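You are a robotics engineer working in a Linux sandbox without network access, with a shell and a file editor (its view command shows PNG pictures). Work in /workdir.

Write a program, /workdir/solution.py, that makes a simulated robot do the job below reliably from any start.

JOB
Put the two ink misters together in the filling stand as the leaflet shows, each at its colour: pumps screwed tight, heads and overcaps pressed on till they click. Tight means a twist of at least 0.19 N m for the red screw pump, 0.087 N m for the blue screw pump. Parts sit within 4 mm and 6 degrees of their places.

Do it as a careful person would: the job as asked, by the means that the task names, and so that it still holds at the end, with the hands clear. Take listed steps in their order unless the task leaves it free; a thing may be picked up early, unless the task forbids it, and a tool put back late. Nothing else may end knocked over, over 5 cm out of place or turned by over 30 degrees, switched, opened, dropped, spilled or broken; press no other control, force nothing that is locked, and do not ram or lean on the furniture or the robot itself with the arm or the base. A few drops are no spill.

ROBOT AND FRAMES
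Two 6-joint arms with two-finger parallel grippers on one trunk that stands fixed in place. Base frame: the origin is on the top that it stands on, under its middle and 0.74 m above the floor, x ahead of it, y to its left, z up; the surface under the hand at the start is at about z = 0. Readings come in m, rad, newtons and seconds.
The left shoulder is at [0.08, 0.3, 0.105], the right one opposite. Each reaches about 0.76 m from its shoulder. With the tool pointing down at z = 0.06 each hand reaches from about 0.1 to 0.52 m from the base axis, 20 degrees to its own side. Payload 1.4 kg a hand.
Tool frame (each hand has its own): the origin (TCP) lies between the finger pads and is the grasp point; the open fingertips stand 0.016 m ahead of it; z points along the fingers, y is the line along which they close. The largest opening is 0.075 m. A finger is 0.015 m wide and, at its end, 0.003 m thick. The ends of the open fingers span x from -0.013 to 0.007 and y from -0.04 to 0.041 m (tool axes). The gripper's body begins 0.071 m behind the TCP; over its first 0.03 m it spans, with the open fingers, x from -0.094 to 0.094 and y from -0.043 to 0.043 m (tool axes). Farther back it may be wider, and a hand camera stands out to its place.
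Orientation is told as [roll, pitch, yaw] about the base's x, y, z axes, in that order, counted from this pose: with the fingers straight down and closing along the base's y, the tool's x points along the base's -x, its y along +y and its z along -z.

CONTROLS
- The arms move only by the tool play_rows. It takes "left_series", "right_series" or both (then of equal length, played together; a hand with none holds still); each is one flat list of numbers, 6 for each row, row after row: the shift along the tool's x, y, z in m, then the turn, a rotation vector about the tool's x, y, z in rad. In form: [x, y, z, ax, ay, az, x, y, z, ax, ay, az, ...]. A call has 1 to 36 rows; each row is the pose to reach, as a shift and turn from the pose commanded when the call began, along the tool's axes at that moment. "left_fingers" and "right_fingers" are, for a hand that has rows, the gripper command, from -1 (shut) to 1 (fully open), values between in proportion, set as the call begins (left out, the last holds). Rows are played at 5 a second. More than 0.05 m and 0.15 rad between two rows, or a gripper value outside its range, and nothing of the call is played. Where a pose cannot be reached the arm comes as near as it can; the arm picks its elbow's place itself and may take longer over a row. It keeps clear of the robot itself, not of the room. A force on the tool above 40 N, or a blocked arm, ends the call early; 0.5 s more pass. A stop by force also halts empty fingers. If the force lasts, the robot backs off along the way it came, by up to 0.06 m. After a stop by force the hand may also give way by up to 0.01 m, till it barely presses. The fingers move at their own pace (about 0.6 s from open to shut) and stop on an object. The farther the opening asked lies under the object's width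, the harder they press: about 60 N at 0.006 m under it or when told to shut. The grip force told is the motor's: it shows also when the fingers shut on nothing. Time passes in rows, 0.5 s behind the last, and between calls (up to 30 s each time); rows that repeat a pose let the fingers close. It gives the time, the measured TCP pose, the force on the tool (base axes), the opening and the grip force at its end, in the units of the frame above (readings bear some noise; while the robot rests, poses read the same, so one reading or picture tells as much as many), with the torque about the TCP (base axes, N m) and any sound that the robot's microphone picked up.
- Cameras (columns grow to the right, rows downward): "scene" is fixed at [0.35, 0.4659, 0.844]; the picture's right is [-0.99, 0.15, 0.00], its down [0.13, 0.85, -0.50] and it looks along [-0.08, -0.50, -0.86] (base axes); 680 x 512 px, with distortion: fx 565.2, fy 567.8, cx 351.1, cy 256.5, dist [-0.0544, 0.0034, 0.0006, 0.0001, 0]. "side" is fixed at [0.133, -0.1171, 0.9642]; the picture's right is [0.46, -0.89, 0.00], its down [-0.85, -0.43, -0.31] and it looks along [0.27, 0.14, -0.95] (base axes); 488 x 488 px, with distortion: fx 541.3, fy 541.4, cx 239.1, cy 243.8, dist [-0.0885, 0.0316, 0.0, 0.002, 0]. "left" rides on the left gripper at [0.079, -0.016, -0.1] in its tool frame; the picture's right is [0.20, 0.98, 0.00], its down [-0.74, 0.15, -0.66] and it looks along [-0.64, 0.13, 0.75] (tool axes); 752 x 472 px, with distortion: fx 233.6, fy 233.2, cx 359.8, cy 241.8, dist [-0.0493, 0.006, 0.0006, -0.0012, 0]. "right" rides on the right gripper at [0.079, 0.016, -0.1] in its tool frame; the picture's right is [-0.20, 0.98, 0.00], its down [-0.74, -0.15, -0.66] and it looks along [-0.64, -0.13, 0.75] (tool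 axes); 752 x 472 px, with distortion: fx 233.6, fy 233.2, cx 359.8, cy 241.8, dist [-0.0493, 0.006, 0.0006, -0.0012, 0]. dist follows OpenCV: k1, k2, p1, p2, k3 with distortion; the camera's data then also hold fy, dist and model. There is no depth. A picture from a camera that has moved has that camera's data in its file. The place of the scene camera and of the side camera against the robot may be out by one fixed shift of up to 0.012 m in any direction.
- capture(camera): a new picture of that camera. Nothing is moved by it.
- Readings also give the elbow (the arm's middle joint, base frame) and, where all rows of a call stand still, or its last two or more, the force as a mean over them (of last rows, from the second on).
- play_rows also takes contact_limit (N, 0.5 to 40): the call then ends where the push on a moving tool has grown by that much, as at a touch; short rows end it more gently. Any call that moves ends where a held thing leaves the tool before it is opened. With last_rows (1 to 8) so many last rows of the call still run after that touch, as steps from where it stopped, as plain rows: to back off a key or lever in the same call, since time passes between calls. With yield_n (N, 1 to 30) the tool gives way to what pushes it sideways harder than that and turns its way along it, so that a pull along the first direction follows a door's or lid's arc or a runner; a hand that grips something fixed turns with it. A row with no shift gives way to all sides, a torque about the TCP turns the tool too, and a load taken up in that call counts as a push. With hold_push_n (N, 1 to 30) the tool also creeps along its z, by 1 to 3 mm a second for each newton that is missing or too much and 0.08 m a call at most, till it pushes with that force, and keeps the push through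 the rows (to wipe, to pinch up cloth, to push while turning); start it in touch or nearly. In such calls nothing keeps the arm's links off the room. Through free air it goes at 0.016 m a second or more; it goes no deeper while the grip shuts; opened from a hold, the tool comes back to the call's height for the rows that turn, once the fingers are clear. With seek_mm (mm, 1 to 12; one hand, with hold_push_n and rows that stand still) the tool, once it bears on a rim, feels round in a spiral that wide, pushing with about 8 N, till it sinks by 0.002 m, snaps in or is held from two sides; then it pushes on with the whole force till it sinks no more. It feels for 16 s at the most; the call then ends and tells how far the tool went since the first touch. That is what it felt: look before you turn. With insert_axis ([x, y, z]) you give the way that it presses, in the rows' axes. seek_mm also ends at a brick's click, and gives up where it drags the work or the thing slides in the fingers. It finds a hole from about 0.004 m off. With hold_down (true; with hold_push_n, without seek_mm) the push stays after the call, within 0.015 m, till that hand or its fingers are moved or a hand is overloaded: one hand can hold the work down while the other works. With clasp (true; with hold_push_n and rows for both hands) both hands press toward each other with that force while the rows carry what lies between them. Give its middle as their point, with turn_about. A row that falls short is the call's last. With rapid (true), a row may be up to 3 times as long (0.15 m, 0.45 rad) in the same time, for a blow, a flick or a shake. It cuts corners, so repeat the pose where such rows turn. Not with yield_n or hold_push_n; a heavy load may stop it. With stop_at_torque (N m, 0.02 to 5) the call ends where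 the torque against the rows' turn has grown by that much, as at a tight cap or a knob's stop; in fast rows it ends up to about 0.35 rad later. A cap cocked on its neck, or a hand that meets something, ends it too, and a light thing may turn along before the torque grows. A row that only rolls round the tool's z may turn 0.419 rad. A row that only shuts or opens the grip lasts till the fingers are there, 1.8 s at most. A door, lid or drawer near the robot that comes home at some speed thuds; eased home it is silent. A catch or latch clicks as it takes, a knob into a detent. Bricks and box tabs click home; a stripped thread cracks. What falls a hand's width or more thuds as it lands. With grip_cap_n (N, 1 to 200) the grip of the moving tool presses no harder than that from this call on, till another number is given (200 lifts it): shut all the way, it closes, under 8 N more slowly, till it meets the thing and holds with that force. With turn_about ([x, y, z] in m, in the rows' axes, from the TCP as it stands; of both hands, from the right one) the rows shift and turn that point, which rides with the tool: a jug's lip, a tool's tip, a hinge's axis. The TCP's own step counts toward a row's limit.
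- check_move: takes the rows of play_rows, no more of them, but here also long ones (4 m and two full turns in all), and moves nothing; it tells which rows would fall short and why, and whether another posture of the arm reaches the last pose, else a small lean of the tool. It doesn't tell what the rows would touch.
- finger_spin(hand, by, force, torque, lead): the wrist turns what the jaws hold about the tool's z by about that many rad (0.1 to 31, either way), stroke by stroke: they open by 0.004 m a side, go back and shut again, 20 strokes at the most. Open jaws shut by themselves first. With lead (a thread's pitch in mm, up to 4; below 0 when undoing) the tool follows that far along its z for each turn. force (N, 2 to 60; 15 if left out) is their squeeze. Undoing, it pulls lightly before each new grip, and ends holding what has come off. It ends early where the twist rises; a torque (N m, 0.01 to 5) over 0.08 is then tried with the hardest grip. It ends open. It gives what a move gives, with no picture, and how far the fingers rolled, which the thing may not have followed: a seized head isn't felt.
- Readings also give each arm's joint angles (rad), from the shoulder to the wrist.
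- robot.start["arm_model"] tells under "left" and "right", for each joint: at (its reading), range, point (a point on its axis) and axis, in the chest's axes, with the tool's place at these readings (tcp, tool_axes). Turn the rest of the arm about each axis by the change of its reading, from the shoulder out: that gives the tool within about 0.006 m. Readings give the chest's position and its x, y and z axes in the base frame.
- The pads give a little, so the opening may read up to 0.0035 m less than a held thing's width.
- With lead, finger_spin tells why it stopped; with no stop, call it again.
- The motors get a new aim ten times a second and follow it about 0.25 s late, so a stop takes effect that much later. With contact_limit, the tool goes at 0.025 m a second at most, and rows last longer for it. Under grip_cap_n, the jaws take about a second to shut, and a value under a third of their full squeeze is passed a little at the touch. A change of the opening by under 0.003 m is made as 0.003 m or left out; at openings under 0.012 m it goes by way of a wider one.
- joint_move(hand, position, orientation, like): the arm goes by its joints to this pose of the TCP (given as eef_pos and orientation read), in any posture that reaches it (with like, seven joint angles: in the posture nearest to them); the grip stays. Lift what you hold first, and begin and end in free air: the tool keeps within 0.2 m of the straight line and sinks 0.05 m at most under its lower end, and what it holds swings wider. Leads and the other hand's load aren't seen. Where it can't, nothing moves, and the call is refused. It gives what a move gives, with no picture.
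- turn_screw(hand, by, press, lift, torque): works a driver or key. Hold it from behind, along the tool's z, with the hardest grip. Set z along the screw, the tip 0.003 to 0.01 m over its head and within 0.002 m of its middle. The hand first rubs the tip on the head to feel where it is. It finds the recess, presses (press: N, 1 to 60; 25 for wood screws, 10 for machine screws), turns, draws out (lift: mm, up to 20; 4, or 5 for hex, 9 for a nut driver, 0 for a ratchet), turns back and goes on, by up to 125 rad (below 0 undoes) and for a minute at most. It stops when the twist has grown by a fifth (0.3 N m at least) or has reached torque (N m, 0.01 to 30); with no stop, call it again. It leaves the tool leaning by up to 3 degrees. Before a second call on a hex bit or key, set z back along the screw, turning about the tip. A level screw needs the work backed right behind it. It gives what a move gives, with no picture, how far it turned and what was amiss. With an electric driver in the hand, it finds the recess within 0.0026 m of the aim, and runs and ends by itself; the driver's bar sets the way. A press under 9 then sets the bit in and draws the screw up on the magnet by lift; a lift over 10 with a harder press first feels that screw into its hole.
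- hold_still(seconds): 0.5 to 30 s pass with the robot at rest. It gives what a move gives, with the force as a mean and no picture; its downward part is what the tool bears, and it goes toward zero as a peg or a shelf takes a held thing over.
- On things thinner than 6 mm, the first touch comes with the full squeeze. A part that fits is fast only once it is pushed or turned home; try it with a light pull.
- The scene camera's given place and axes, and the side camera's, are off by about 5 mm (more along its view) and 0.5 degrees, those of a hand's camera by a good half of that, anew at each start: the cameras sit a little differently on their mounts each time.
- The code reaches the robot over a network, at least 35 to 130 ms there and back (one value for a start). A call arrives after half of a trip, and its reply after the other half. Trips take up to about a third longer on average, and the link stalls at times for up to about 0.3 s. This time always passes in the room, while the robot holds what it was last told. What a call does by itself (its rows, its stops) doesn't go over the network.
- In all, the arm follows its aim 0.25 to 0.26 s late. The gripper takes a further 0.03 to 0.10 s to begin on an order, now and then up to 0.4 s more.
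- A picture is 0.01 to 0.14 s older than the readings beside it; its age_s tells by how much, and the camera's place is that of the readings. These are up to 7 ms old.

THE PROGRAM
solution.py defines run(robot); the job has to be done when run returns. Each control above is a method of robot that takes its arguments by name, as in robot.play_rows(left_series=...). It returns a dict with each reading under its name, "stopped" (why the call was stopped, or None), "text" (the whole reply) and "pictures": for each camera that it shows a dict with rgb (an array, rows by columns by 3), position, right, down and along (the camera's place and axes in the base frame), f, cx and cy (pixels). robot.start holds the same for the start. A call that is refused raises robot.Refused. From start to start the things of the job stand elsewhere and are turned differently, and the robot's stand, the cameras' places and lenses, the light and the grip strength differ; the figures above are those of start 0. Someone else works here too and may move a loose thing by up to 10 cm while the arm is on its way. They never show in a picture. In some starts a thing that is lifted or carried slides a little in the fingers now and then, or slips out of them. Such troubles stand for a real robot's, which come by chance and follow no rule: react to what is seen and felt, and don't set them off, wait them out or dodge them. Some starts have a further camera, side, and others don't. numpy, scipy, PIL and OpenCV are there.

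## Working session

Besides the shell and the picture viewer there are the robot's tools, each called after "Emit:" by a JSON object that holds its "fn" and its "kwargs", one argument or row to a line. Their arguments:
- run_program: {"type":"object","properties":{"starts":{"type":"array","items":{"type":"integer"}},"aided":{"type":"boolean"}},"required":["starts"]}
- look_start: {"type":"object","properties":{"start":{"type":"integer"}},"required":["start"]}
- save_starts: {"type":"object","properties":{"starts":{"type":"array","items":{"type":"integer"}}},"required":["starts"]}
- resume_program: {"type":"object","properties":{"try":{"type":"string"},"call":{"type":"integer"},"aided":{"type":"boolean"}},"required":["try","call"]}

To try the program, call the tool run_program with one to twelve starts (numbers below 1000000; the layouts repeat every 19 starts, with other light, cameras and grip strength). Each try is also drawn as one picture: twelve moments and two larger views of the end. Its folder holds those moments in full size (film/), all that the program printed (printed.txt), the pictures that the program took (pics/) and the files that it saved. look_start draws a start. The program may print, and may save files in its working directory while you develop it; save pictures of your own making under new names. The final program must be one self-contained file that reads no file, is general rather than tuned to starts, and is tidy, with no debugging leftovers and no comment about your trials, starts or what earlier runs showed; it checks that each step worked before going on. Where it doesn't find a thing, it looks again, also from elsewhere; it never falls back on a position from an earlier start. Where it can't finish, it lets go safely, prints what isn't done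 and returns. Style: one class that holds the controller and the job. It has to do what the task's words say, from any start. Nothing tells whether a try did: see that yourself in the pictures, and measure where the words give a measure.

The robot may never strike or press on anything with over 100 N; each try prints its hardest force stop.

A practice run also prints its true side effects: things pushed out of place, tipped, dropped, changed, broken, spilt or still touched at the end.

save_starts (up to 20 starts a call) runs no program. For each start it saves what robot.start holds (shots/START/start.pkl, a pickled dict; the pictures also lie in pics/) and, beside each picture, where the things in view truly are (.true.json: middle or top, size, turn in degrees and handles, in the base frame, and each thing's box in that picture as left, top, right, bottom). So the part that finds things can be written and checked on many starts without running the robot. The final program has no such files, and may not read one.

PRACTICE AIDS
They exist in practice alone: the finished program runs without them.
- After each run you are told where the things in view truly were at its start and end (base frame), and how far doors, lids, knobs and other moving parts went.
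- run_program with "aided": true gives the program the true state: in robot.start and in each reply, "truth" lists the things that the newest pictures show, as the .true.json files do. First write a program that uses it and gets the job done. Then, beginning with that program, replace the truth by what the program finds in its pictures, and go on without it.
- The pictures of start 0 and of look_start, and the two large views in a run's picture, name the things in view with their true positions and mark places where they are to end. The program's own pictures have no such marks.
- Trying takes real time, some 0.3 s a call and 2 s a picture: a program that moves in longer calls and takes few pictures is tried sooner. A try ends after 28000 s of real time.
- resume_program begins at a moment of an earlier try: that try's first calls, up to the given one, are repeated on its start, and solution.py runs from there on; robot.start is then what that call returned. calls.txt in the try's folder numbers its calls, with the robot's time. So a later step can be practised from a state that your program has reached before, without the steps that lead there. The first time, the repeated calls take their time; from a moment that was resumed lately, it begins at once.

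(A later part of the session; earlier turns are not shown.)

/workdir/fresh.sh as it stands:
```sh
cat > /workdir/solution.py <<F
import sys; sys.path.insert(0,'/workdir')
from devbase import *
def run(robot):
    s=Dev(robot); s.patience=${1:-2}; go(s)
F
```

View /workdir/view/b.png

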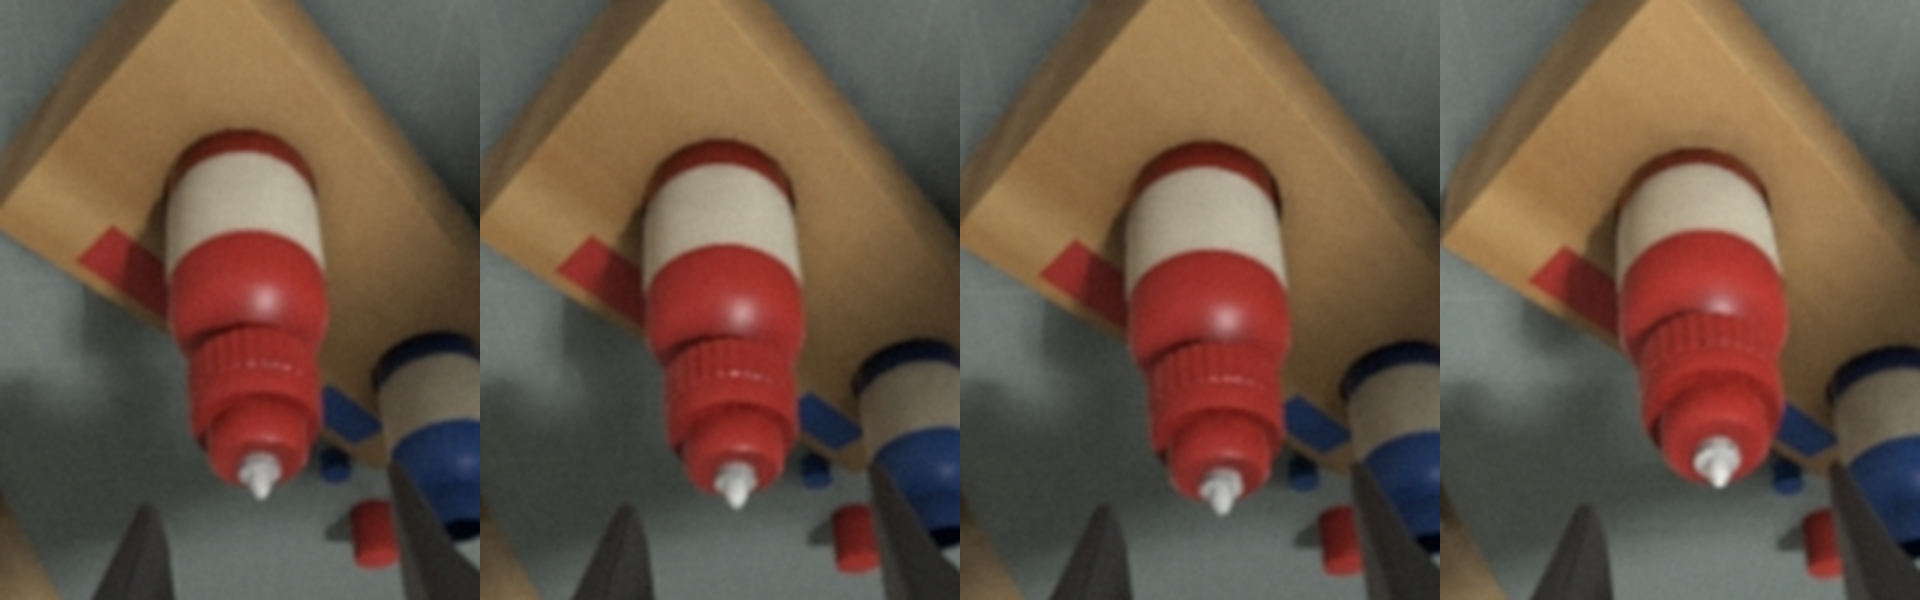

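View /workdir/view/a.png

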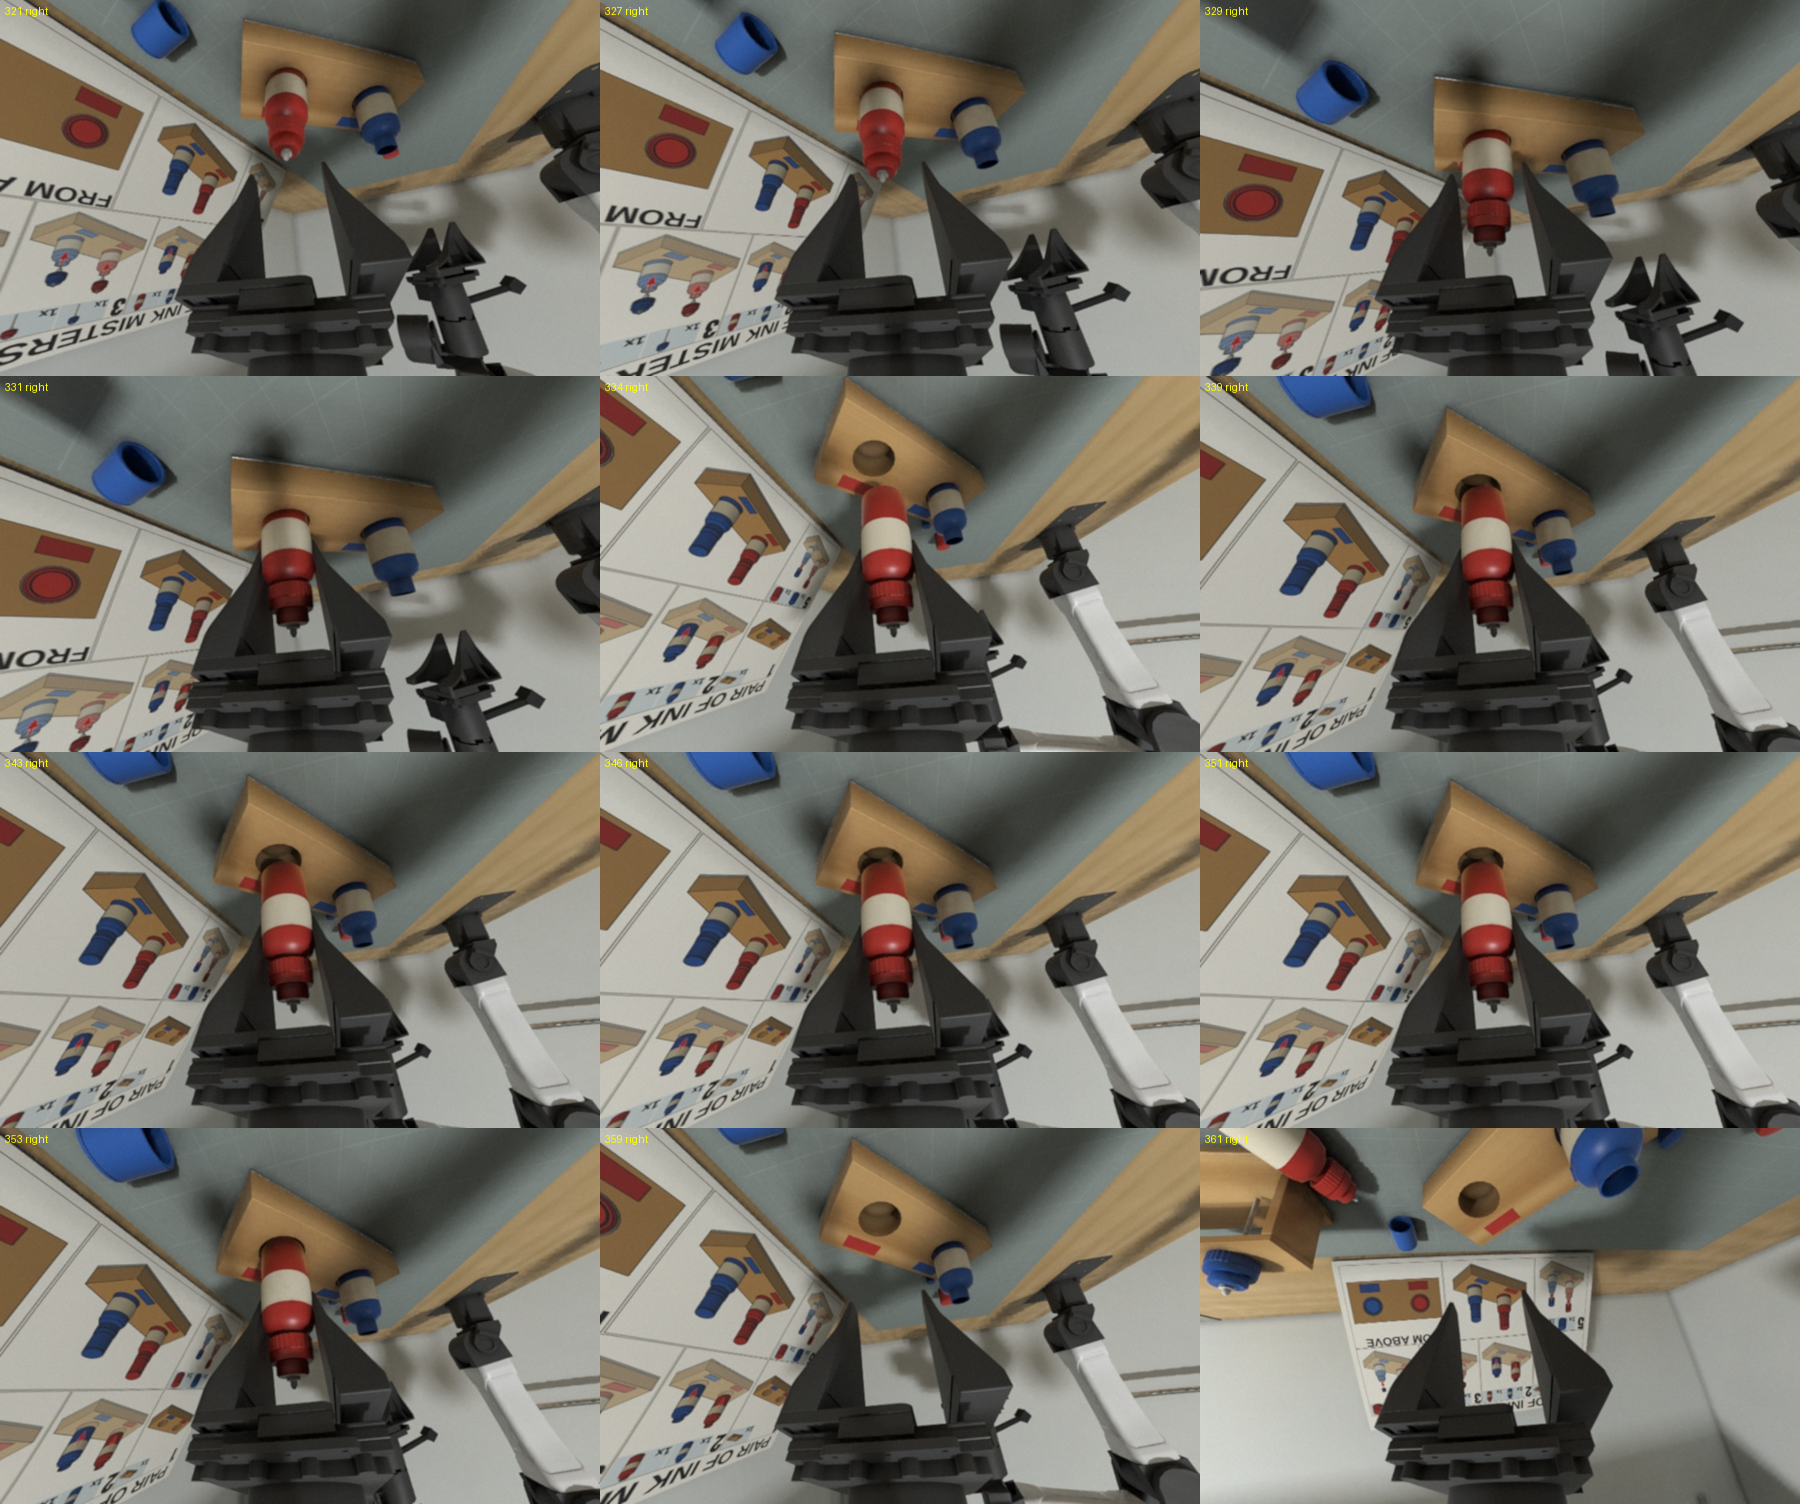

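```bash
cd /workdir; cat devbase.py; sh fresh.sh 1; cat src/10_head.py
```

```text
import sys,pickle,time,os,traceback,functools
sys.path.insert(0,'/workdir')
import mister as M
from mister import *
np.set_printoptions(precision=1,suppress=True,linewidth=220)
KNOWN=('time_s','chest','taken','truth','head pan')+tuple(h+'_'+k for h in HANDS for k in ('eef','ori','force','mo','op','grip','joint','elb','mean'))+('left joints allow','right joints allow')
KIND={'stand':'stand','bottle':'bottle','pump':'pump','head':'head','overcap':'cap','rack':'rack'}
MID={'stand':15,'bottle':43,'pump':-16.5,'head':6.5,'cap':15.5,'rack':37}
def fmt(x):
    if isinstance(x,Record) and hasattr(x,'kind'): return name_of(x).replace(' ','_')
    if isinstance(x,Record): return '.'
    if isinstance(x,np.ndarray): return '.' if x.size>3 else str(x*1000)
    if isinstance(x,float): return '%.4g'%x
    return str(x)[:60]
class Saver(pickle.Pickler):
    def persistent_id(s,o):
        if isinstance(o,np.ndarray) and o.dtype==np.uint8 and o.ndim==3: return s.ids.get(id(o))
class Loader(pickle.Unpickler):
    def persistent_load(s,pid):
        im=np.load(pid[0]+'.npy'); return blur(im,0.7) if pid[1] else im
def load(path): return Loader(open(path,'rb')).load()
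class Dev(M.Misters):
    patience=2
    def __init__(s,robot):
        s.f=open('log.txt','w'); s.n=0; s.depth=0; s.tr={}; s.errs=[]; s.t0=time.time()
        super().__init__(robot)
    def say(s,*a): print(' '*s.depth+' '.join(str(x) for x in a),file=s.f,flush=True)
    def call(s,name,**k):
        s.n+=1
        try: r=super().call(name,**k)
        except RuntimeError: s.n-=0; raise
        for t in r.get('truth') or []: s.tr[t['name']]=t
        extra=[l for l in r['text'].split('\n') if not l.startswith(KNOWN)]
        if extra or r['stopped']: s.say('[%d %s]'%(s.n,name),r['stopped'],str(extra)[:300])
        return r
    def look(s,h,*a,**k):
        v=super().look(h,*a,**k); v.n=s.n; v.path=os.path.abspath('ck/%d'%s.n); os.makedirs('ck',exist_ok=True); np.save(v.path,v.rgb); v.truth=s.now.get('truth')
        s.say('look #%d call %d'%(v.number,s.n),h,'' if v.slack<1 else 'UNGAUGED',[name_of(t) for t in s.things.values() if t.missed==v.number] or '')
        s.dump('v%d.pkl'%v.number,dict(view=v,things=s.things,room=s.room,held=s.held))
        return v
    def dump(s,name,d):
        os.makedirs('ck',exist_ok=True); p=Saver(open('ck/'+name,'wb')); p.ids={}
        for v in s.views:
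            if hasattr(v,'path'): p.ids[id(v.rgb)]=(v.path,0); p.ids[id(v.smooth)]=(v.path,1)
        p.dump(d)
    def checkpoint(s):
        d={k:v for k,v in vars(s).items() if k not in ('robot','f')}; d['now']=dict(d['now'],pictures=None); s.dump('s%d.pkl'%s.n,d)
    def true(s,th):
        """true foot and axis in the job's frame"""
        def get(th):
            for n,t in s.tr.items():
                if KIND.get(n.split()[-1])==th.kind and (th.colour is None or n.startswith(th.colour)): return t
        t,st=get(th),s.things.get(('stand',None))
        if not t or st is None or st.t is None or not get(st): return ''
        w=(st.t-get(st)['centre'])*[1,1,0]; ax=(about(2,np.radians(t['yaw']))@about(1,np.radians(t['tilt'])))[:,2]
        return 'TRUE %s t%s y%.0f'%((np.array(t['centre'])+w-ax*MID[th.kind]/1000)*1000,t['tilt'],t['yaw'])
    def where(s,th): return '%s %s t%.1f %s'%(name_of(th),th.t*1000,np.degrees(np.arccos(np.clip(th.r[2,2],-1,1))),s.true(th))
    def st(s,h):
        p,r=s.pose(h); return 'p %s l%.0f F %s Mz %s op %.1f g%.0f'%(p*1000,np.degrees(np.arccos(-r[2,2])),np.array(s.now[h+'_force']),s.now[h+'_moment'][2],s.now[h+'_opening']*1000,s.now[h+'_grip_force'])
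    def survey(s):
        if not s.views: super().survey()
    def advance(s):
        s.checkpoint(); s.say('== CK %d t=%.0f real %.0f'%(s.n,s.now['time_s'],time.time()-s.t0),name_of(min([p for p in s.undone() if p.kind==s.undone()[0].kind],key=lambda p:p.put_off)))
        try: super().advance()
        except (TypeError,ValueError,KeyError,IndexError,AttributeError,NameError) as e: s.say(traceback.format_exc()); s.errs.append('%d:CRASH %r'%(s.n,e)); raise
        except RuntimeError as e: s.say('!! ',e); s.errs.append('%d:%s'%(s.n,e)); assert len(s.errs)<s.patience,'patience'; raise
    def check_hold(s,view):
        h=s.held; t0,r0,seen=h.t,h.r,h.seen; del FITS[:]; super().check_hold(view)
        s.say('hold',*(['SLID',(h.t-t0)*1000,np.degrees(turn_of(h.r@r0.T))] if np.linalg.norm(h.t-t0)>0.001 or np.linalg.norm(turn_of(h.r@r0.T))>0.02 else []),'sup',' '.join('%.2f'%f.support for f in FITS),'/%d'%FITS[0].expected,s.where(carried(h,*view.tool)))
    def follow(s,th,view):
        t0=th.t; del FITS[:]
        try: super().follow(th,view)
        finally: s.say('follow d',(th.t-t0)*1000,'sup',' '.join('%.2f'%f.support for f in FITS),s.where(th))
    def inspect(s,h,th):
        try: super().inspect(h,th)
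        finally: s.say('inspect sup %.2f/%d'%(FITS[-1].support,FITS[-1].expected),s.where(th),s.rel(th))
    def rel(s,th):
        if th.kind!='pump' or not s.tr: return ''
        y=(s.tr[th.colour+' screw pump']['yaw']-s.tr[th.colour+' spray bottle']['yaw'])%360; y0=vars(th).setdefault('y0',y)
        return 'REL %d'%((y-y0+180)%360-180)
    def find(s,th):
        super().find(th); s.say('found',s.where(th))
    def place(s,h,goal,*a):
        n=s.n; super().place(h,goal,*a); s.say('place',s.n-n,'calls err',(s.pose(h)[0]-true_chain(s.arms[h],goal)[0])*1000)
    def glide(s,h,p,r,*a,**k):
        super().glide(h,p,r,*a,**k); s.say('glide',s.n,'err',(s.pose(h)[0]-p)*1000,s.st(h))
FITS=[]
_fit=M.fit_thing
def fit_thing(*a,**k):
    f=_fit(*a,**k); FITS.append(f); del FITS[:-8]; return f
M.fit_thing=fit_thing
def traced(name,state):
    base=getattr(M.Misters,name)
    def f(s,*a,**k):
        if not state: s.say(name,*map(fmt,a))
        s.depth+=1
        try: r=base(s,*a,**k)
        finally: s.depth-=1
        if state: s.say(name,s.n,*map(fmt,a),*([] if r is None else ['->',fmt(r)]),s.st(a[0]))
        return r
    setattr(Dev,name,f)
for n in 'tug nudge pick put set_aside aim enter press_home screw tell_ends look_at sweep recover release'.split():
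    if hasattr(M.Misters,n): traced(n,0)
for n in 'grip swing push fly stroke'.split(): traced(n,1)
def resume(robot,run,n,cls=Dev):
    s=cls.__new__(cls); s.robot=robot; s.f=open('log.txt','w'); vars(s).update(load('/workdir/runs/%s/ck/s%d.pkl'%(run,n))); s.depth=0; s.t0=time.time(); s.errs=[]
    for th in list(s.things.values())+s.room:
        if not (th.kind=='bottle'): th.pieces=SHAPES[th.kind]
        if not hasattr(th,'tried'): th.tried=th.troubles; th.put_off=0; th.clicked=th is s.current and s.clicked
    if len(s.room)==4: s.room.insert(2,make_thing('leaflet',None,s.room[1].t))
    vars(s).pop('undone',None); vars(s).setdefault('sweeps',1)
    return s
def go(s):
    try: s.work()
    except Exception: traceback.print_exc(file=s.f); print(traceback.format_exc()[-300:])
    s.checkpoint(); print('calls',s.n,'t %.0f'%s.now['time_s'],'; '.join(s.errs)[:400])
import re,random
class Drop(Dev):
    """opens the fingers on the way, to practise what follows a slip"""
    def plan(s,n,kinds=None):
        seed=int(re.search(r'start(\d+)',os.getcwd())[1]); g=random.Random(seed)
        keys=g.sample([k for k in product(PARTS,HOLES) if not kinds or k[0] in kinds],n)
        s.drops={k:(g.choice(['lift','carry','carry']),g.uniform(0.1,1)) for k in keys}; s.phase=None; s.say('DROPS',s.drops)
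        M.ENTRIES['pump'][1]=M.ENTRIES['pump'][1][:5]+(0.02 if seed%2 else 0.0017,)
    def pick(s,part):
        s.phase='lift'
        try: super().pick(part)
        finally: s.phase=None
    def carry(s,stance):
        s.phase='carry'
        try: super().carry(stance)
        finally: s.phase=None
    def play(s,hand,postures,**o):
        key=s.held and (s.held.thing.kind,s.held.thing.colour)
        if key and hand==s.held.hand and not o and key in s.drops and s.drops[key][0]==s.phase:
            ph,f=s.drops.pop(key); f=0.4+0.6*f if ph=='lift' else f
            super().play(hand,postures[:max(1,int(f*len(postures)))])
            s.say('DROP',key,ph,'%.2f'%f,s.st(hand)); s.errs.append('DROP %s %s %s'%(key[1],key[0],ph)); s.patience+=1
            s.grip(hand,s.held.width+0.012); s.grip(hand,0,20); s.arms[hand].adrift=True
            raise RuntimeError('dropped')
        super().play(hand,postures,**o)
"""Puts the two ink misters together in the filling stand."""
from contextlib import suppress
from itertools import product
from types import SimpleNamespace as Record

import cv2
import numpy as np
from scipy.spatial import ConvexHull

HANDS = ("left", "right")
JOINTS = [0, 1, 3, 4, 5, 6]
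UP = np.array([0.0, 0.0, 1.0])
DOWN = np.diag([-1.0, 1.0, -1.0])
MAT_Z = 0.008
GRID = 0.02

# The parts in the leaflet's order: their size, where and how hard they are gripped (height on the part, depth in the
# fingers), how far they are lifted, and the height of their foot when they are home.
PARTS = {
    "bottle": Record(width=0.034, length=0.086, height=0.058, depth=0.004, force=20, lift=0.055, seat=0.012),
    "pump": Record(width=0.027, length=0.030, height=0.0115, depth=0.009, force=18, lift=0.085, seat=0.089),
    "head": Record(width=0.014, length=0.013, height=0.0075, depth=0.0125, force=30, lift=0.03, seat=0.114),
    "cap": Record(width=0.0255, length=0.031, height=0.017, depth=0.008, force=12, lift=0.045, seat=0.104),
}
SMALL = ("head", "cap")
# The open ends of the small parts: radii inside the hollow and on its rim (shares of the width), and how dark it is.
HOLLOWS = {"head": ((0.03, 0.08), 0.33, 0.42), "cap": ((0.1, 0.22, 0.33), 0.45, 0.32)}
# Where each colour belongs in the stand and hangs in the rack, and the heights of their tops and of a mister's rims.
HOLES = {"red": np.array([-0.045, 0.008, 0.004]), "blue": np.array([0.045, 0.008, 0.004])}
HOOKS = {"red": np.array([-0.033, 0, 0]), "blue": np.array([0.033, 0, 0])}
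STAND_Z, RACK_Z, NECK_Z, STEP_Z, STEM_Z, HEAD_Z = 0.038, 0.082, 0.098, 0.111, 0.119, 0.127
# What has to clear a rim on the way in: the height on the part, the rim's height, how closely it is aimed, how deep it
# is led, with what push, and how far below the rim it is then.
ENTRIES = {"bottle": [(0, STAND_Z, 0.0006, 0.008, 0, 0.003)],
           "pump": [(-0.063, NECK_Z, 0.0015, 0.009, 0, 0.002), (0, NECK_Z, 0.0006, 0.005, 7, 0.0017)],
           "head": [(0, STEM_Z, 0.0004, 0.008, 0, 0.0017)],
           "cap": [(0, HEAD_Z, 0.0012, 0.007, 0, 0.002), (0, STEP_Z, 0.0006, 0.008, 0, 0.0017)]}
# Screwing: how high a pump stands on its thread at first, where the fingertips hold it, and the twists (N m).
THREAD, GRIP_Z = 0.006, 0.105
TIGHT, WRIST_FRICTION = {"red": 0.19, "blue": 0.087}, 0.11

# The joints: stiffness (N m / rad), friction as the lag that it causes, and a shaking that frees them of it (rad).
STIFFNESS = np.array([80.0, 80.0, 80.0, 10.0, 10.0, 10.0])
FRICTION = np.array([0.006, 0.014, 0.017, 0.015, 0.015, 0.013])
SHAKE = (np.linspace(1, 0.15, 26) * (-1) ** np.arange(26))[:, None] * [0.022, 0.05, -0.054, 0.05, 0.048, 0.044]
LINK_MASSES = (1.24, 0.85, 0.46, 0.35, 0.6)
WRIST = np.array([-0.044, 0.0, -0.165])

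# Errors of an arm: base shift and turn, joint zeros, sag, backlash, gear ratio, camera shift and turn.
ERROR_MEAN = np.r_[0, 0, -0.002, 0, -0.012, 0, np.zeros(6), 0, 0.001, 0.0006, 0.0055, 0.004, 0,
                   -0.003, -0.0008, -0.0005, -0.0004, -0.0018, -0.0012, np.zeros(12)]
ERROR_SPREAD = np.r_[0.02, 0.02, 0.005, 0.005, 0.008, 0.3, 0.006, 0.006, 0.006, 0.03, 0.03, 0.03,
                     1e-5, 0.0005, 0.0005, 0.002, 0.002, 1e-5, [0.0006] * 6, [0.004] * 6,
                     [0.003] * 3, [0.005] * 3]
# The left hand's poses for views of the board: x, y, z, heading, lean and the lean's heading. It parks in the last.
SURVEY = ((0.28, 0.32, 0.165, -0.3, 0.05, 0), (0.25, 0.3, 0.17, 0.6, 0.1, 0), (0.22, 0.27, 0.17, -0.7, 0.1, -0.3),
          (0.22, 0.17, 0.165, -0.3, 0.05, -0.5), (0.3, 0.16, 0.175, -1.2, 0.25, -0.9),
          (0.38, 0.22, 0.165, -1.5, 0.2, 0.3), (0.36, 0.3, 0.17, -0.8, 0.3, -0.6), (0.26, 0.36, 0.165, -0.6, 0.05, 0))
# The covariance of what the calibration doesn't explain of a camera's pose.
POSE_NOISE = np.diag([0.0005, 0.0005, 0.0003, 0.0012, 0.001, 0.0015]) ** 2


# ---------------------------------------------------------------- geometry

def unit(v):
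    v = np.asarray(v, float)
    return v / np.maximum(np.linalg.norm(v, axis=-1, keepdims=True), 1e-12)


def turn(w):
    """Rotation matrices of rotation vectors."""
    w = np.asarray(w, float)
    angle = np.linalg.norm(w, axis=-1)[..., None, None]
    k = np.cross(np.eye(3), unit(w)[..., None, :])
    return np.eye(3) + np.sin(angle) * k + (1 - np.cos(angle)) * (k @ k)


def turn_of(r):
    """Rotation vectors of rotation matrices."""
    v = np.stack([r[..., 2, 1] - r[..., 1, 2], r[..., 0, 2] - r[..., 2, 0], r[..., 1, 0] - r[..., 0, 1]], -1) / 2
    angle = np.arctan2(np.linalg.norm(v, axis=-1), (np.trace(r, axis1=-2, axis2=-1) - 1) / 2)
    return unit(v) * angle[..., None]


def inverse(r):
    return np.swapaxes(r, -1, -2)


def apply(r, v):
    return (r @ np.asarray(v, float)[..., None])[..., 0]


def about(axis, angle):
    return turn(np.asarray(angle, float)[..., None] * np.eye(3)[axis])


def nearest_rotation(m):
    u, _, vt = np.linalg.svd(m)
    return u @ vt


def righting(axis):
    """The least turn that sets an axis upright."""
    return turn(unit(np.cross(axis, UP)) * np.arccos(np.clip(axis[2], -1, 1)))


def wrap(x, period):
    return (x + period / 2) % period - period / 2


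# ---------------------------------------------------------------- arms

def make_arm(start, hand):
    model = start["arm_model"][hand]
    chest, axes = np.array(start["chest position"]), nearest_rotation(np.array(start["chest axes"]).T)
    return Record(at=np.array(model["at"])[JOINTS], limits=np.array(model["range"])[JOINTS],
                  points=np.array(model["point"])[JOINTS] @ axes.T + chest,
                  axes=unit(np.array(model["axis"])[JOINTS] @ axes.T),
                  tcp=axes @ model["tcp"] + chest, tool=axes @ nearest_rotation(np.array(model["tool_axes"]).T),
                  errors=ERROR_MEAN.copy(), spread=np.diag(ERROR_SPREAD ** 2), shots=[])


def chain(arm, q):
    """The tool's place and axes, and a point and the direction of every joint's axis."""
    steps = turn(arm.axes * (q - arm.at)[..., None])
    r, t = np.eye(3), np.zeros(np.shape(q)[:-1] + (3,))
    points, axes = [], []
    for i in range(6):
        points.append(apply(r, arm.points[i]) + t)
        r = r @ steps[..., i, :, :]
        axes.append(apply(r, arm.axes[i]))
        t = points[-1] - apply(r, arm.points[i])
    return apply(r, arm.tcp) + t, r @ arm.tool, np.stack(points, -2), np.stack(axes, -2)


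def jacobian(p, points, axes):
    return inverse(np.concatenate([np.cross(axes, p[..., None, :] - points), axes], -1))


def gravity_torques(arm, q):
    _, r, points, axes = chain(arm, q)
    centres = [(points[..., i, :] + points[..., i + 1, :]) / 2 for i in range(1, 5)]
    centres.append(points[..., 5, :] + 0.04 * r[..., 2])
    torques = np.zeros(np.shape(q))
    for k, (centre, mass) in enumerate(zip(centres, LINK_MASSES)):
        moments = np.cross(centre[..., None, :] - points, -9.81 * mass * UP)
        torques[..., :k + 2] += (moments * axes).sum(-1)[..., :k + 2]
    return torques


def true_chain(arm, q, play=0.0):
    """Like chain, with the arm's calibrated errors; play tells which side of its backlash a joint is on."""
    e = arm.errors
    p, r, points, axes = chain(arm, q + e[6:12] + e[12:18] * gravity_torques(arm, q) + e[18:24] * play
                               + e[24:30] * (q - arm.at))
    tilt = turn(e[3:6])
    return p @ tilt.T + e[:3], tilt @ r, points @ tilt.T + e[:3], axes @ tilt.T


def solve_joints(arm, p, r, q=None, model=true_chain, rounds=12):
    """Joint angles for tool poses, and how far (rad) they stay inside their limits; below 0 is out of reach."""
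    p = np.asarray(p, float)
    shape = np.broadcast_shapes(p.shape[:-1], r.shape[:-2])
    if q is None:
        q = np.broadcast_to(arm.at, shape + (6,)).copy()
        wrist = p + apply(r, WRIST) - arm.points[0]
        rest = arm.points[4] - arm.points[0]
        swing = np.arctan2(wrist[..., 1], wrist[..., 0]) - np.arctan2(rest[1], rest[0])
        spin = inverse(about(2, swing) @ arm.tool) @ r
        q[..., 0] += swing * arm.axes[0, 2]
        q[..., 5] += (np.arctan2(spin[..., 1, 0] - spin[..., 0, 1], spin[..., 0, 0] + spin[..., 1, 1])
                      * (arm.axes[5] @ arm.tool[:, 2]))
    weights = np.array([1, 1, 1, 0.2, 0.2, 0.2])
    for _ in range(rounds):
        p1, r1, points, axes = model(arm, q)
        miss = np.concatenate([p - p1, turn_of(r @ inverse(r1))], -1) * weights
        if np.abs(miss).max() < 1e-5:
            break
        j = jacobian(p1, points, axes) * weights[:, None]
        step = apply(inverse(j), np.linalg.solve(j @ inverse(j) + 2e-6 * np.eye(6), miss[..., None])[..., 0])
        q = q + step * np.minimum(1, 0.5 / (np.abs(step).max(-1, keepdims=True) + 1e-12))
    room = np.minimum(q - arm.limits[:, 0], arm.limits[:, 1] - q).min(-1)
    return q, np.where(np.linalg.norm(miss, axis=-1) < 3e-4, room, -1.0)


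def hand_pose(heading, lean=0.0, lean_heading=None):
    """Tool axes with the camera looking toward heading and the fingers leaning from straight down."""
    heading = np.asarray(heading, float)
    way = heading if lean_heading is None else np.asarray(lean_heading, float)
    axis = np.stack([np.sin(way), -np.cos(way), 0 * way], -1)
    return turn(axis * np.asarray(lean, float)[..., None]) @ about(2, heading) @ DOWN
```

Emit:
{"fn": "run_program", "kwargs": {
  "starts": [46],
  "aided": true
}}

```text
start 46: the program ran to its end; ended at 1320 s after 504 calls; force stops 0; side effects: none; picture: runs/062_start46/film.png
truly, at the start (base frame, m): filling stand middle [0.378, 0.035, 0.023], turned 136.0 degrees; red spray bottle middle [0.27, -0.188, 0.051], turned 120.0 degrees; blue spray bottle middle [0.389, 0.215, 0.051], turned -108.0 degrees; red screw pump middle [0.412, -0.262, 0.066], turned -88.0 degrees; red spray head middle [0.317, -0.119, 0.014], turned -94.0 degrees; red overcap middle [0.326, 0.211, 0.023], turned -90.0 degrees; blue screw pump middle [0.413, -0.196, 0.066], turned -90.0 degrees; blue spray head middle [0.355, 0.156, 0.014], turned -60.0 degrees; blue overcap middle [0.462, -0.088, 0.021], turned 70.0 degrees; pump rack middle [0.414, -0.229, 0.045], turned -90.0 degrees; mister project board middle [0.345, 0.011, 0.004], turned -90.0 degrees; mister leaflet middle [0.625, 0.0, 0.133], turned -90.0 degrees
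truly, at the end (base frame, m): filling stand middle [0.378, 0.035, 0.023], turned 135.0 degrees; red spray bottle middle [0.405, -0.001, 0.055], turned -55.0 degrees; blue spray bottle middle [0.342, 0.06, 0.055], turned 53.0 degrees; red screw pump middle [0.405, -0.001, 0.072], turned 145.0 degrees; red spray head middle [0.405, -0.001, 0.121], turned -165.0 degrees; red overcap middle [0.405, -0.001, 0.12], turned -170.0 degrees; blue screw pump middle [0.342, 0.06, 0.072], turned 132.0 degrees; blue spray head middle [0.342, 0.06, 0.121], turned -119.0 degrees; blue overcap middle [0.342, 0.06, 0.12], turned -175.0 degrees; pump rack middle [0.414, -0.229, 0.045], turned -90.0 degrees; mister project board middle [0.345, 0.011, 0.004], turned -90.0 degrees
Both misters are put together.
calls 504 t 1320
```

```bash
cd /workdir; cat > solution.py <<'E'
import numpy as np
from PIL import Image
def run(robot):
    r=robot.capture(camera='right')
    for t in r['truth']:
        if 'red' in t['name'] or 'stand' in t['name']: print({k:v for k,v in t.items() if k not in ('box','handles')})
    r=robot.hold_still(seconds=3); print(r['text'][:900])
    for c in ('scene','right'):
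        r=robot.capture(camera=c)
    for t in r['truth']:
        if 'red s' in t['name'] or 'stand' in t['name']: print({k:v for k,v in t.items() if k not in ('box','handles')})
E
sed -n 176,200p runs/061_start46/calls.txt; grep -n "stroke\|inspect" runs/062_start46/log.txt | head -24 | cut -c1-200
```

```text
176 435.4 s play_rows
177 438.6 s play_rows
178 440.6 s play_rows
179 444.7 s play_rows
180 446.5 s play_rows
181 448.1 s play_rows
182 452.3 s play_rows
183 452.4 s capture
184 453.9 s play_rows
185 460.7 s play_rows
186 462.9 s play_rows
187 466.9 s play_rows
188 468.6 s play_rows
189 470.4 s play_rows
190 472.1 s play_rows
191 475.7 s play_rows
192 477.3 s play_rows
193 481.5 s play_rows
194 481.6 s capture
195 482.7 s play_rows
196 484.1 s play_rows
197 485.9 s play_rows
198 490.6 s play_rows
199 490.6 s capture
200 493.9 s play_rows
91: inspect sup 0.91/84 red bottle [409.6 -14.3  12. ] t0.0 TRUE [410.2 -13.8  12. ] t0 y102 
136: inspect sup 0.71/89 blue bottle [345.2  50.3  12. ] t0.0 TRUE [345.1  50.1  12. ] t0 y-138 
189: inspect sup 0.82/45 red pump [408.6 -14.1  95.5] t0.1 TRUE [409.1 -13.9  94.5] t0 y-58 REL 0
196: inspect sup 0.82/47 red pump [408.8 -14.2  95.8] t0.0 TRUE [409.1 -13.9  94.5] t0 y-58 REL 0
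203: stroke 144 right red_pump . 8 -> [0.1] p [411.4 -14.3 135.5] l26 F [-4.2 -1.3 -1.3] Mz 0.05 op 46.2 g0
206: inspect sup 0.82/49 red pump [409.5 -13.9  94.5] t0.1 TRUE [409.1 -13.9  93.5] t0 y175 REL -120
213: stroke 153 right red_pump . 8 -> [0.07] p [411.  -15.1 134.6] l26 F [-3.6 -2.5 -0.7] Mz -0.01 op 46.2 g0
216: inspect sup 0.81/49 red pump [409.5 -14.   93.5] t0.1 TRUE [409.1 -13.9  92.5] t0 y49 REL 120
223: stroke 164 right red_pump . 8 -> [0.07] p [410.6 -16.7 131.5] l26 F [-3.3 -1.6 -1.6] Mz 0.02 op 45.5 g0
226: inspect sup 0.83/32 red pump [410.2 -14.   91.9] t0.1 TRUE [410.1 -13.9  91.5] t0 y-77 REL 0
233: stroke 173 right red_pump . 8 -> [0.05] p [412.6 -15.8 129.8] l26 F [-2.9 -1.3 -0.7] Mz -0.02 op 45.5 g0
236: inspect sup 0.82/31 red pump [411.1 -13.7  90.6] t0.1 TRUE [411.1 -13.9  90.5] t0 y156 REL -121
243: stroke 185 right red_pump . 32.9 -> [0.05, 0.05, 0.03] p [411.5 -14.7 129.3] l26 F [-2.5 -2.1 -1.4] Mz -0.01 op 46.2 g0
246: inspect sup 0.81/29 red pump [411.  -13.8  89.9] t0.1 TRUE [411.1 -13.9  89.5] t0 y30 REL 118
253: stroke 196 right red_pump . 32.9 -> [0.06, 0.05, 0.31] p [413.3 -14.6 129.4] l26 F [-2.7 -1.9 -0.2] Mz -0.02 op 45.9 g0
256: inspect sup 0.79/46 red pump [410.  -12.2  89.4] t0.0 TRUE [410.1 -11.9  89.5] t0 y-90 REL 11
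263: stroke 207 right red_pump . 32.9 -> [0.33, 0.37, 0.38] p [411.7 -14.9 127.6] l26 F [-3.1 -2.6 -2.7] Mz 0.0 op 45.9 g0
266: inspect sup 0.78/28 red pump [410.  -11.9  88.5] t0.0 TRUE [410.1 -11.9  88.5] t0 y146 REL 0
321: inspect sup 0.81/44 blue pump [345.6  49.2  95.6] t0.1 TRUE [346.1  50.1  94.5] t0 y-59 REL 0
329: inspect sup 0.82/42 blue pump [345.6  49.1  95.5] t0.1 TRUE [346.1  50.1  94.5] t0 y-59 REL 0
336: stroke 256 left blue_pump . 8 -> [0.02] p [343.2  49.2 131.8] l15 F [-3.1  2.3 -1.8] Mz -0.01 op 45.5 g0
339: inspect sup 0.82/45 blue pump [345.5  49.   94.3] t0.0 TRUE [346.1  49.1  93.5] t0 y153 REL -141
346: stroke 265 left blue_pump . 8 -> [0.04] p [343.   48.6 131.3] l15 F [-1.2  1.4 -1.2] Mz -0.02 op 45.5 g0
349: inspect sup 0.83/45 blue pump [344.7  50.   93.4] t0.1 TRUE [345.1  50.1  92.5] t0 y4 REL 74
```

Emit:
{"fn": "resume_program", "kwargs": {
  "try": "061_start46",
  "call": 194,
  "aided": true
}}

```text
start 46: the program ran to its end; ended at 486 s after 4 calls; force stops 0; side effects: none; picture: runs/063_start46/film.png
truly, at the start (base frame, m): filling stand middle [0.378, 0.035, 0.023], turned 136.0 degrees; red spray bottle middle [0.27, -0.188, 0.051], turned 120.0 degrees; blue spray bottle middle [0.389, 0.215, 0.051], turned -108.0 degrees; red screw pump middle [0.412, -0.262, 0.066], turned -88.0 degrees; red spray head middle [0.317, -0.119, 0.014], turned -94.0 degrees; red overcap middle [0.326, 0.211, 0.023], turned -90.0 degrees; blue screw pump middle [0.413, -0.196, 0.066], turned -90.0 degrees; blue spray head middle [0.355, 0.156, 0.014], turned -60.0 degrees; blue overcap middle [0.462, -0.088, 0.021], turned 70.0 degrees; pump rack middle [0.414, -0.229, 0.045], turned -90.0 degrees; mister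 project board middle [0.345, 0.011, 0.004], turned -90.0 degrees; mister leaflet middle [0.625, 0.0, 0.133], turned -90.0 degrees
truly, at the end (base frame, m): filling stand middle [0.378, 0.035, 0.023], turned 135.0 degrees; red spray bottle middle [0.405, -0.006, 0.057], turned 56.0 degrees; blue spray bottle middle [0.339, 0.061, 0.055], turned -138.0 degrees; red screw pump middle [0.405, -0.008, 0.074], turned -90.0 degrees; red spray head middle [0.317, -0.119, 0.015], turned -94.0 degrees; red overcap middle [0.326, 0.211, 0.024], turned -90.0 degrees; blue screw pump middle [0.413, -0.196, 0.066], turned -90.0 degrees; blue spray head middle [0.355, 0.156, 0.015], turned -60.0 degrees; blue overcap middle [0.463, -0.085, 0.02], turned 86.0 degrees; mister project board middle [0.345, 0.011, 0.004], turned -90.0 degrees; mister leaflet middle [0.625, 0.0, 0.133], turned -90.0 degrees; pump rack middle [0.414, -0.229, 0.045], turned -90.0 degrees
{'name': 'filling stand', 'centre': [0.378, 0.035, 0.023], 'size': [0.17, 0.08, 0.03], 'yaw': 135.0, 'tilt': 0, 'foot_top_z': [0.008, 0.038]}
{'name': 'red spray bottle', 'centre': [0.405, -0.006, 0.057], 'size': [0.035, 0.035, 0.086], 'yaw': 56.0, 'tilt': 8, 'foot_top_z': [0.011, 0.103]}
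{'name': 'red screw pump', 'centre': [0.405, -0.008, 0.074], 'size': [0.027, 0.027, 0.093], 'yaw': -90.0, 'tilt': 8, 'foot_top_z': [0.026, 0.122]}
{'name': 'red spray head', 'centre': [0.317, -0.119, 0.015], 'size': [0.014, 0.014, 0.013], 'yaw': -94.0, 'tilt': 0, 'foot_top_z': [0.008, 0.021]}
{'name': 'red overcap', 'centre': [0.326, 0.211, 0.024], 'size': [0.026, 0.026, 0.031], 'yaw': -90.0, 'tilt': 0, 'foot_top_z': [0.008, 0.039]}
time_s: 485.3
left_eef_pos: [0.2609, 0.3588, 0.1658]
left_orientation: [0.035, -0.05, -0.598]
left_force: [0.5, 0.7, -0.6]
left_mean force: [0.15, -0.04, -0.03]
left_moment: [0.0, 0.02, 0.01]
left_opening: 0.05
left_grip_force: 0.0
left_joint angles: [-0.148, -0.166, 0.0, 1.806, 1.44, 1.562, -0.745]
left_elbow: [0.0371, 0.2971, 0.365]
right_eef_pos: [0.4045, 0.0021, 0.1365]
right_orientation: [-0.101, -0.449, 1.886]
right_force: [-2.4, -1.3, -2.0]
right_mean force: [-3.19, -1.78, -1.55]
right_moment: [-0.02, -0.03, -0.04]
right_opening: 0.0459
right_grip_force: 0.1
right_joint angles: [0.667, 0.576, 0.0, 1.037, 1.262, 1.192, -1.145]
right_elbow: [0.189, -0.1989, 0.3261]
chest position: [-0.0001, 0.0, 0.1051]
chest axes: [[1.0, 0.0, 0.0], [0.0, 1.0, 0.0], [0.0, 0.0, 1.0]]
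{'name': 'filling stand', 'centre': [0.378, 0.035, 0.023], 'size': [0.17, 0.08, 0.03], 'yaw': 135.0, 'tilt': 0, 'foot_top_z': [0.008, 0.038]}
{'name': 'red spray bottle', 'centre': [0.405, -0.006, 0.057], 'size': [0.035, 0.035, 0.086], 'yaw': 56.0, 'tilt': 8, 'foot_top_z': [0.011, 0.103]}
{'name': 'red screw pump', 'centre': [0.405, -0.008, 0.074], 'size': [0.027, 0.027, 0.093], 'yaw': -90.0, 'tilt': 8, 'foot_top_z': [0.026, 0.122]}
{'name': 'red spray head', 'centre': [0.317, -0.119, 0.015], 'size': [0.014, 0.014, 0.013], 'yaw': -94.0, 'tilt': 0, 'foot_top_z': [0.008, 0.021]}
```

```bash
cd /workdir; cat > solution.py <<'E'
import numpy as np
def run(robot):
    s=robot.start
    print([ (k,s[k]) for k in ('time_s','right_eef_pos','right_orientation','right_force','right_moment','right_opening') if k in s])
    r=robot.capture(camera='right')
    for t in r['truth']:
        if 'red s' in t['name'] and 'head' not in t['name']: print(t['name'],t['centre'],t['yaw'],t['tilt'])
E
```

```text
(no output)
```

Emit:
{"fn": "resume_program", "kwargs": {
  "try": "061_start46",
  "call": 187,
  "aided": true
}}

```text
start 46: the program ran to its end; ended at 467 s after 1 calls; force stops 0; side effects: mister red pump is still touched; picture: runs/064_start46/film.png
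truly, at the start (base frame, m): filling stand middle [0.378, 0.035, 0.023], turned 136.0 degrees; red spray bottle middle [0.27, -0.188, 0.051], turned 120.0 degrees; blue spray bottle middle [0.389, 0.215, 0.051], turned -108.0 degrees; red screw pump middle [0.412, -0.262, 0.066], turned -88.0 degrees; red spray head middle [0.317, -0.119, 0.014], turned -94.0 degrees; red overcap middle [0.326, 0.211, 0.023], turned -90.0 degrees; blue screw pump middle [0.413, -0.196, 0.066], turned -90.0 degrees; blue spray head middle [0.355, 0.156, 0.014], turned -60.0 degrees; blue overcap middle [0.462, -0.088, 0.021], turned 70.0 degrees; pump rack middle [0.414, -0.229, 0.045], turned -90.0 degrees; mister project board middle [0.345, 0.011, 0.004], turned -90.0 degrees; mister leaflet middle [0.625, 0.0, 0.133], turned -90.0 degrees
truly, at the end (base frame, m): filling stand middle [0.378, 0.035, 0.023], turned 135.0 degrees; red spray bottle middle [0.405, -0.003, 0.055], turned 67.0 degrees; blue spray bottle middle [0.339, 0.061, 0.055], turned -138.0 degrees; red screw pump middle [0.405, -0.003, 0.073], turned 30.0 degrees; red spray head middle [0.317, -0.119, 0.015], turned -94.0 degrees; red overcap middle [0.326, 0.211, 0.024], turned -90.0 degrees; blue screw pump middle [0.413, -0.196, 0.066], turned -90.0 degrees; blue spray head middle [0.355, 0.156, 0.015], turned -60.0 degrees; blue overcap middle [0.463, -0.085, 0.02], turned 86.0 degrees; mister project board middle [0.345, 0.011, 0.004], turned -90.0 degrees; mister leaflet middle [0.625, 0.0, 0.133], turned -90.0 degrees; pump rack middle [0.414, -0.229, 0.045], turned -90.0 degrees
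[('time_s', 466.9), ('right_eef_pos', [0.4014, 0.0014, 0.1147]), ('right_orientation', [-0.038, -0.436, 1.868]), ('right_force', [1.4, 0.5, 30.5]), ('right_moment', [0.15, 0.18, -0.01]), ('right_opening', 0.0181)]
red spray bottle [0.405, -0.003, 0.055] 67.0 1
red screw pump [0.405, -0.003, 0.073] 30.0 1
```

Emit:
{"fn": "resume_program", "kwargs": {
  "try": "061_start46",
  "call": 189,
  "aided": true
}}

```text
start 46: the program ran to its end; ended at 471 s after 1 calls; force stops 0; side effects: mister red pump is still touched; picture: runs/065_start46/film.png
truly, at the start (base frame, m): filling stand middle [0.378, 0.035, 0.023], turned 136.0 degrees; red spray bottle middle [0.27, -0.188, 0.051], turned 120.0 degrees; blue spray bottle middle [0.389, 0.215, 0.051], turned -108.0 degrees; red screw pump middle [0.412, -0.262, 0.066], turned -88.0 degrees; red spray head middle [0.317, -0.119, 0.014], turned -94.0 degrees; red overcap middle [0.326, 0.211, 0.023], turned -90.0 degrees; blue screw pump middle [0.413, -0.196, 0.066], turned -90.0 degrees; blue spray head middle [0.355, 0.156, 0.014], turned -60.0 degrees; blue overcap middle [0.462, -0.088, 0.021], turned 70.0 degrees; pump rack middle [0.414, -0.229, 0.045], turned -90.0 degrees; mister project board middle [0.345, 0.011, 0.004], turned -90.0 degrees; mister leaflet middle [0.625, 0.0, 0.133], turned -90.0 degrees
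truly, at the end (base frame, m): filling stand middle [0.378, 0.035, 0.023], turned 135.0 degrees; red spray bottle middle [0.405, -0.003, 0.055], turned 63.0 degrees; blue spray bottle middle [0.339, 0.061, 0.055], turned -138.0 degrees; red screw pump middle [0.406, -0.003, 0.072], turned -59.0 degrees; red spray head middle [0.317, -0.119, 0.015], turned -94.0 degrees; red overcap middle [0.326, 0.211, 0.024], turned -90.0 degrees; blue screw pump middle [0.413, -0.196, 0.066], turned -90.0 degrees; blue spray head middle [0.355, 0.156, 0.015], turned -60.0 degrees; blue overcap middle [0.463, -0.085, 0.02], turned 86.0 degrees; mister project board middle [0.345, 0.011, 0.004], turned -90.0 degrees; mister leaflet middle [0.625, 0.0, 0.133], turned -90.0 degrees; pump rack middle [0.414, -0.229, 0.045], turned -90.0 degrees
[('time_s', 470.4), ('right_eef_pos', [0.3928, 0.006, 0.1159]), ('right_orientation', [0.016, -0.462, 0.312]), ('right_force', [-1.3, -1.2, 28.1]), ('right_moment', [0.08, -0.17, 0.05]), ('right_opening', 0.0181)]
red spray bottle [0.405, -0.003, 0.055] 63.0 1
red screw pump [0.406, -0.003, 0.072] -59.0 1
```

Emit:
{"fn": "resume_program", "kwargs": {
  "try": "061_start46",
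  "call": 190,
  "aided": true
}}

```text
start 46: the program ran to its end; ended at 472 s after 1 calls; force stops 0; side effects: mister red pump is still touched; picture: runs/066_start46/film.png
truly, at the start (base frame, m): filling stand middle [0.378, 0.035, 0.023], turned 136.0 degrees; red spray bottle middle [0.27, -0.188, 0.051], turned 120.0 degrees; blue spray bottle middle [0.389, 0.215, 0.051], turned -108.0 degrees; red screw pump middle [0.412, -0.262, 0.066], turned -88.0 degrees; red spray head middle [0.317, -0.119, 0.014], turned -94.0 degrees; red overcap middle [0.326, 0.211, 0.023], turned -90.0 degrees; blue screw pump middle [0.413, -0.196, 0.066], turned -90.0 degrees; blue spray head middle [0.355, 0.156, 0.014], turned -60.0 degrees; blue overcap middle [0.462, -0.088, 0.021], turned 70.0 degrees; pump rack middle [0.414, -0.229, 0.045], turned -90.0 degrees; mister project board middle [0.345, 0.011, 0.004], turned -90.0 degrees; mister leaflet middle [0.625, 0.0, 0.133], turned -90.0 degrees
truly, at the end (base frame, m): filling stand middle [0.378, 0.035, 0.023], turned 135.0 degrees; red spray bottle middle [0.406, -0.002, 0.055], turned 51.0 degrees; blue spray bottle middle [0.339, 0.061, 0.055], turned -138.0 degrees; red screw pump middle [0.406, -0.002, 0.072], turned -96.0 degrees; red spray head middle [0.317, -0.119, 0.015], turned -94.0 degrees; red overcap middle [0.326, 0.211, 0.024], turned -90.0 degrees; blue screw pump middle [0.413, -0.196, 0.066], turned -90.0 degrees; blue spray head middle [0.355, 0.156, 0.015], turned -60.0 degrees; blue overcap middle [0.463, -0.085, 0.02], turned 86.0 degrees; mister project board middle [0.345, 0.011, 0.004], turned -90.0 degrees; mister leaflet middle [0.625, 0.0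, 0.133], turned -90.0 degrees; pump rack middle [0.414, -0.229, 0.045], turned -90.0 degrees
[('time_s', 472.1), ('right_eef_pos', [0.3943, 0.0116, 0.1155]), ('right_orientation', [0.026, -0.45, -0.342]), ('right_force', [-1.4, -1.7, 27.9]), ('right_moment', [-0.02, -0.24, 0.24]), ('right_opening', 0.0181)]
red spray bottle [0.406, -0.002, 0.055] 51.0 1
red screw pump [0.406, -0.002, 0.072] -96.0 1
```

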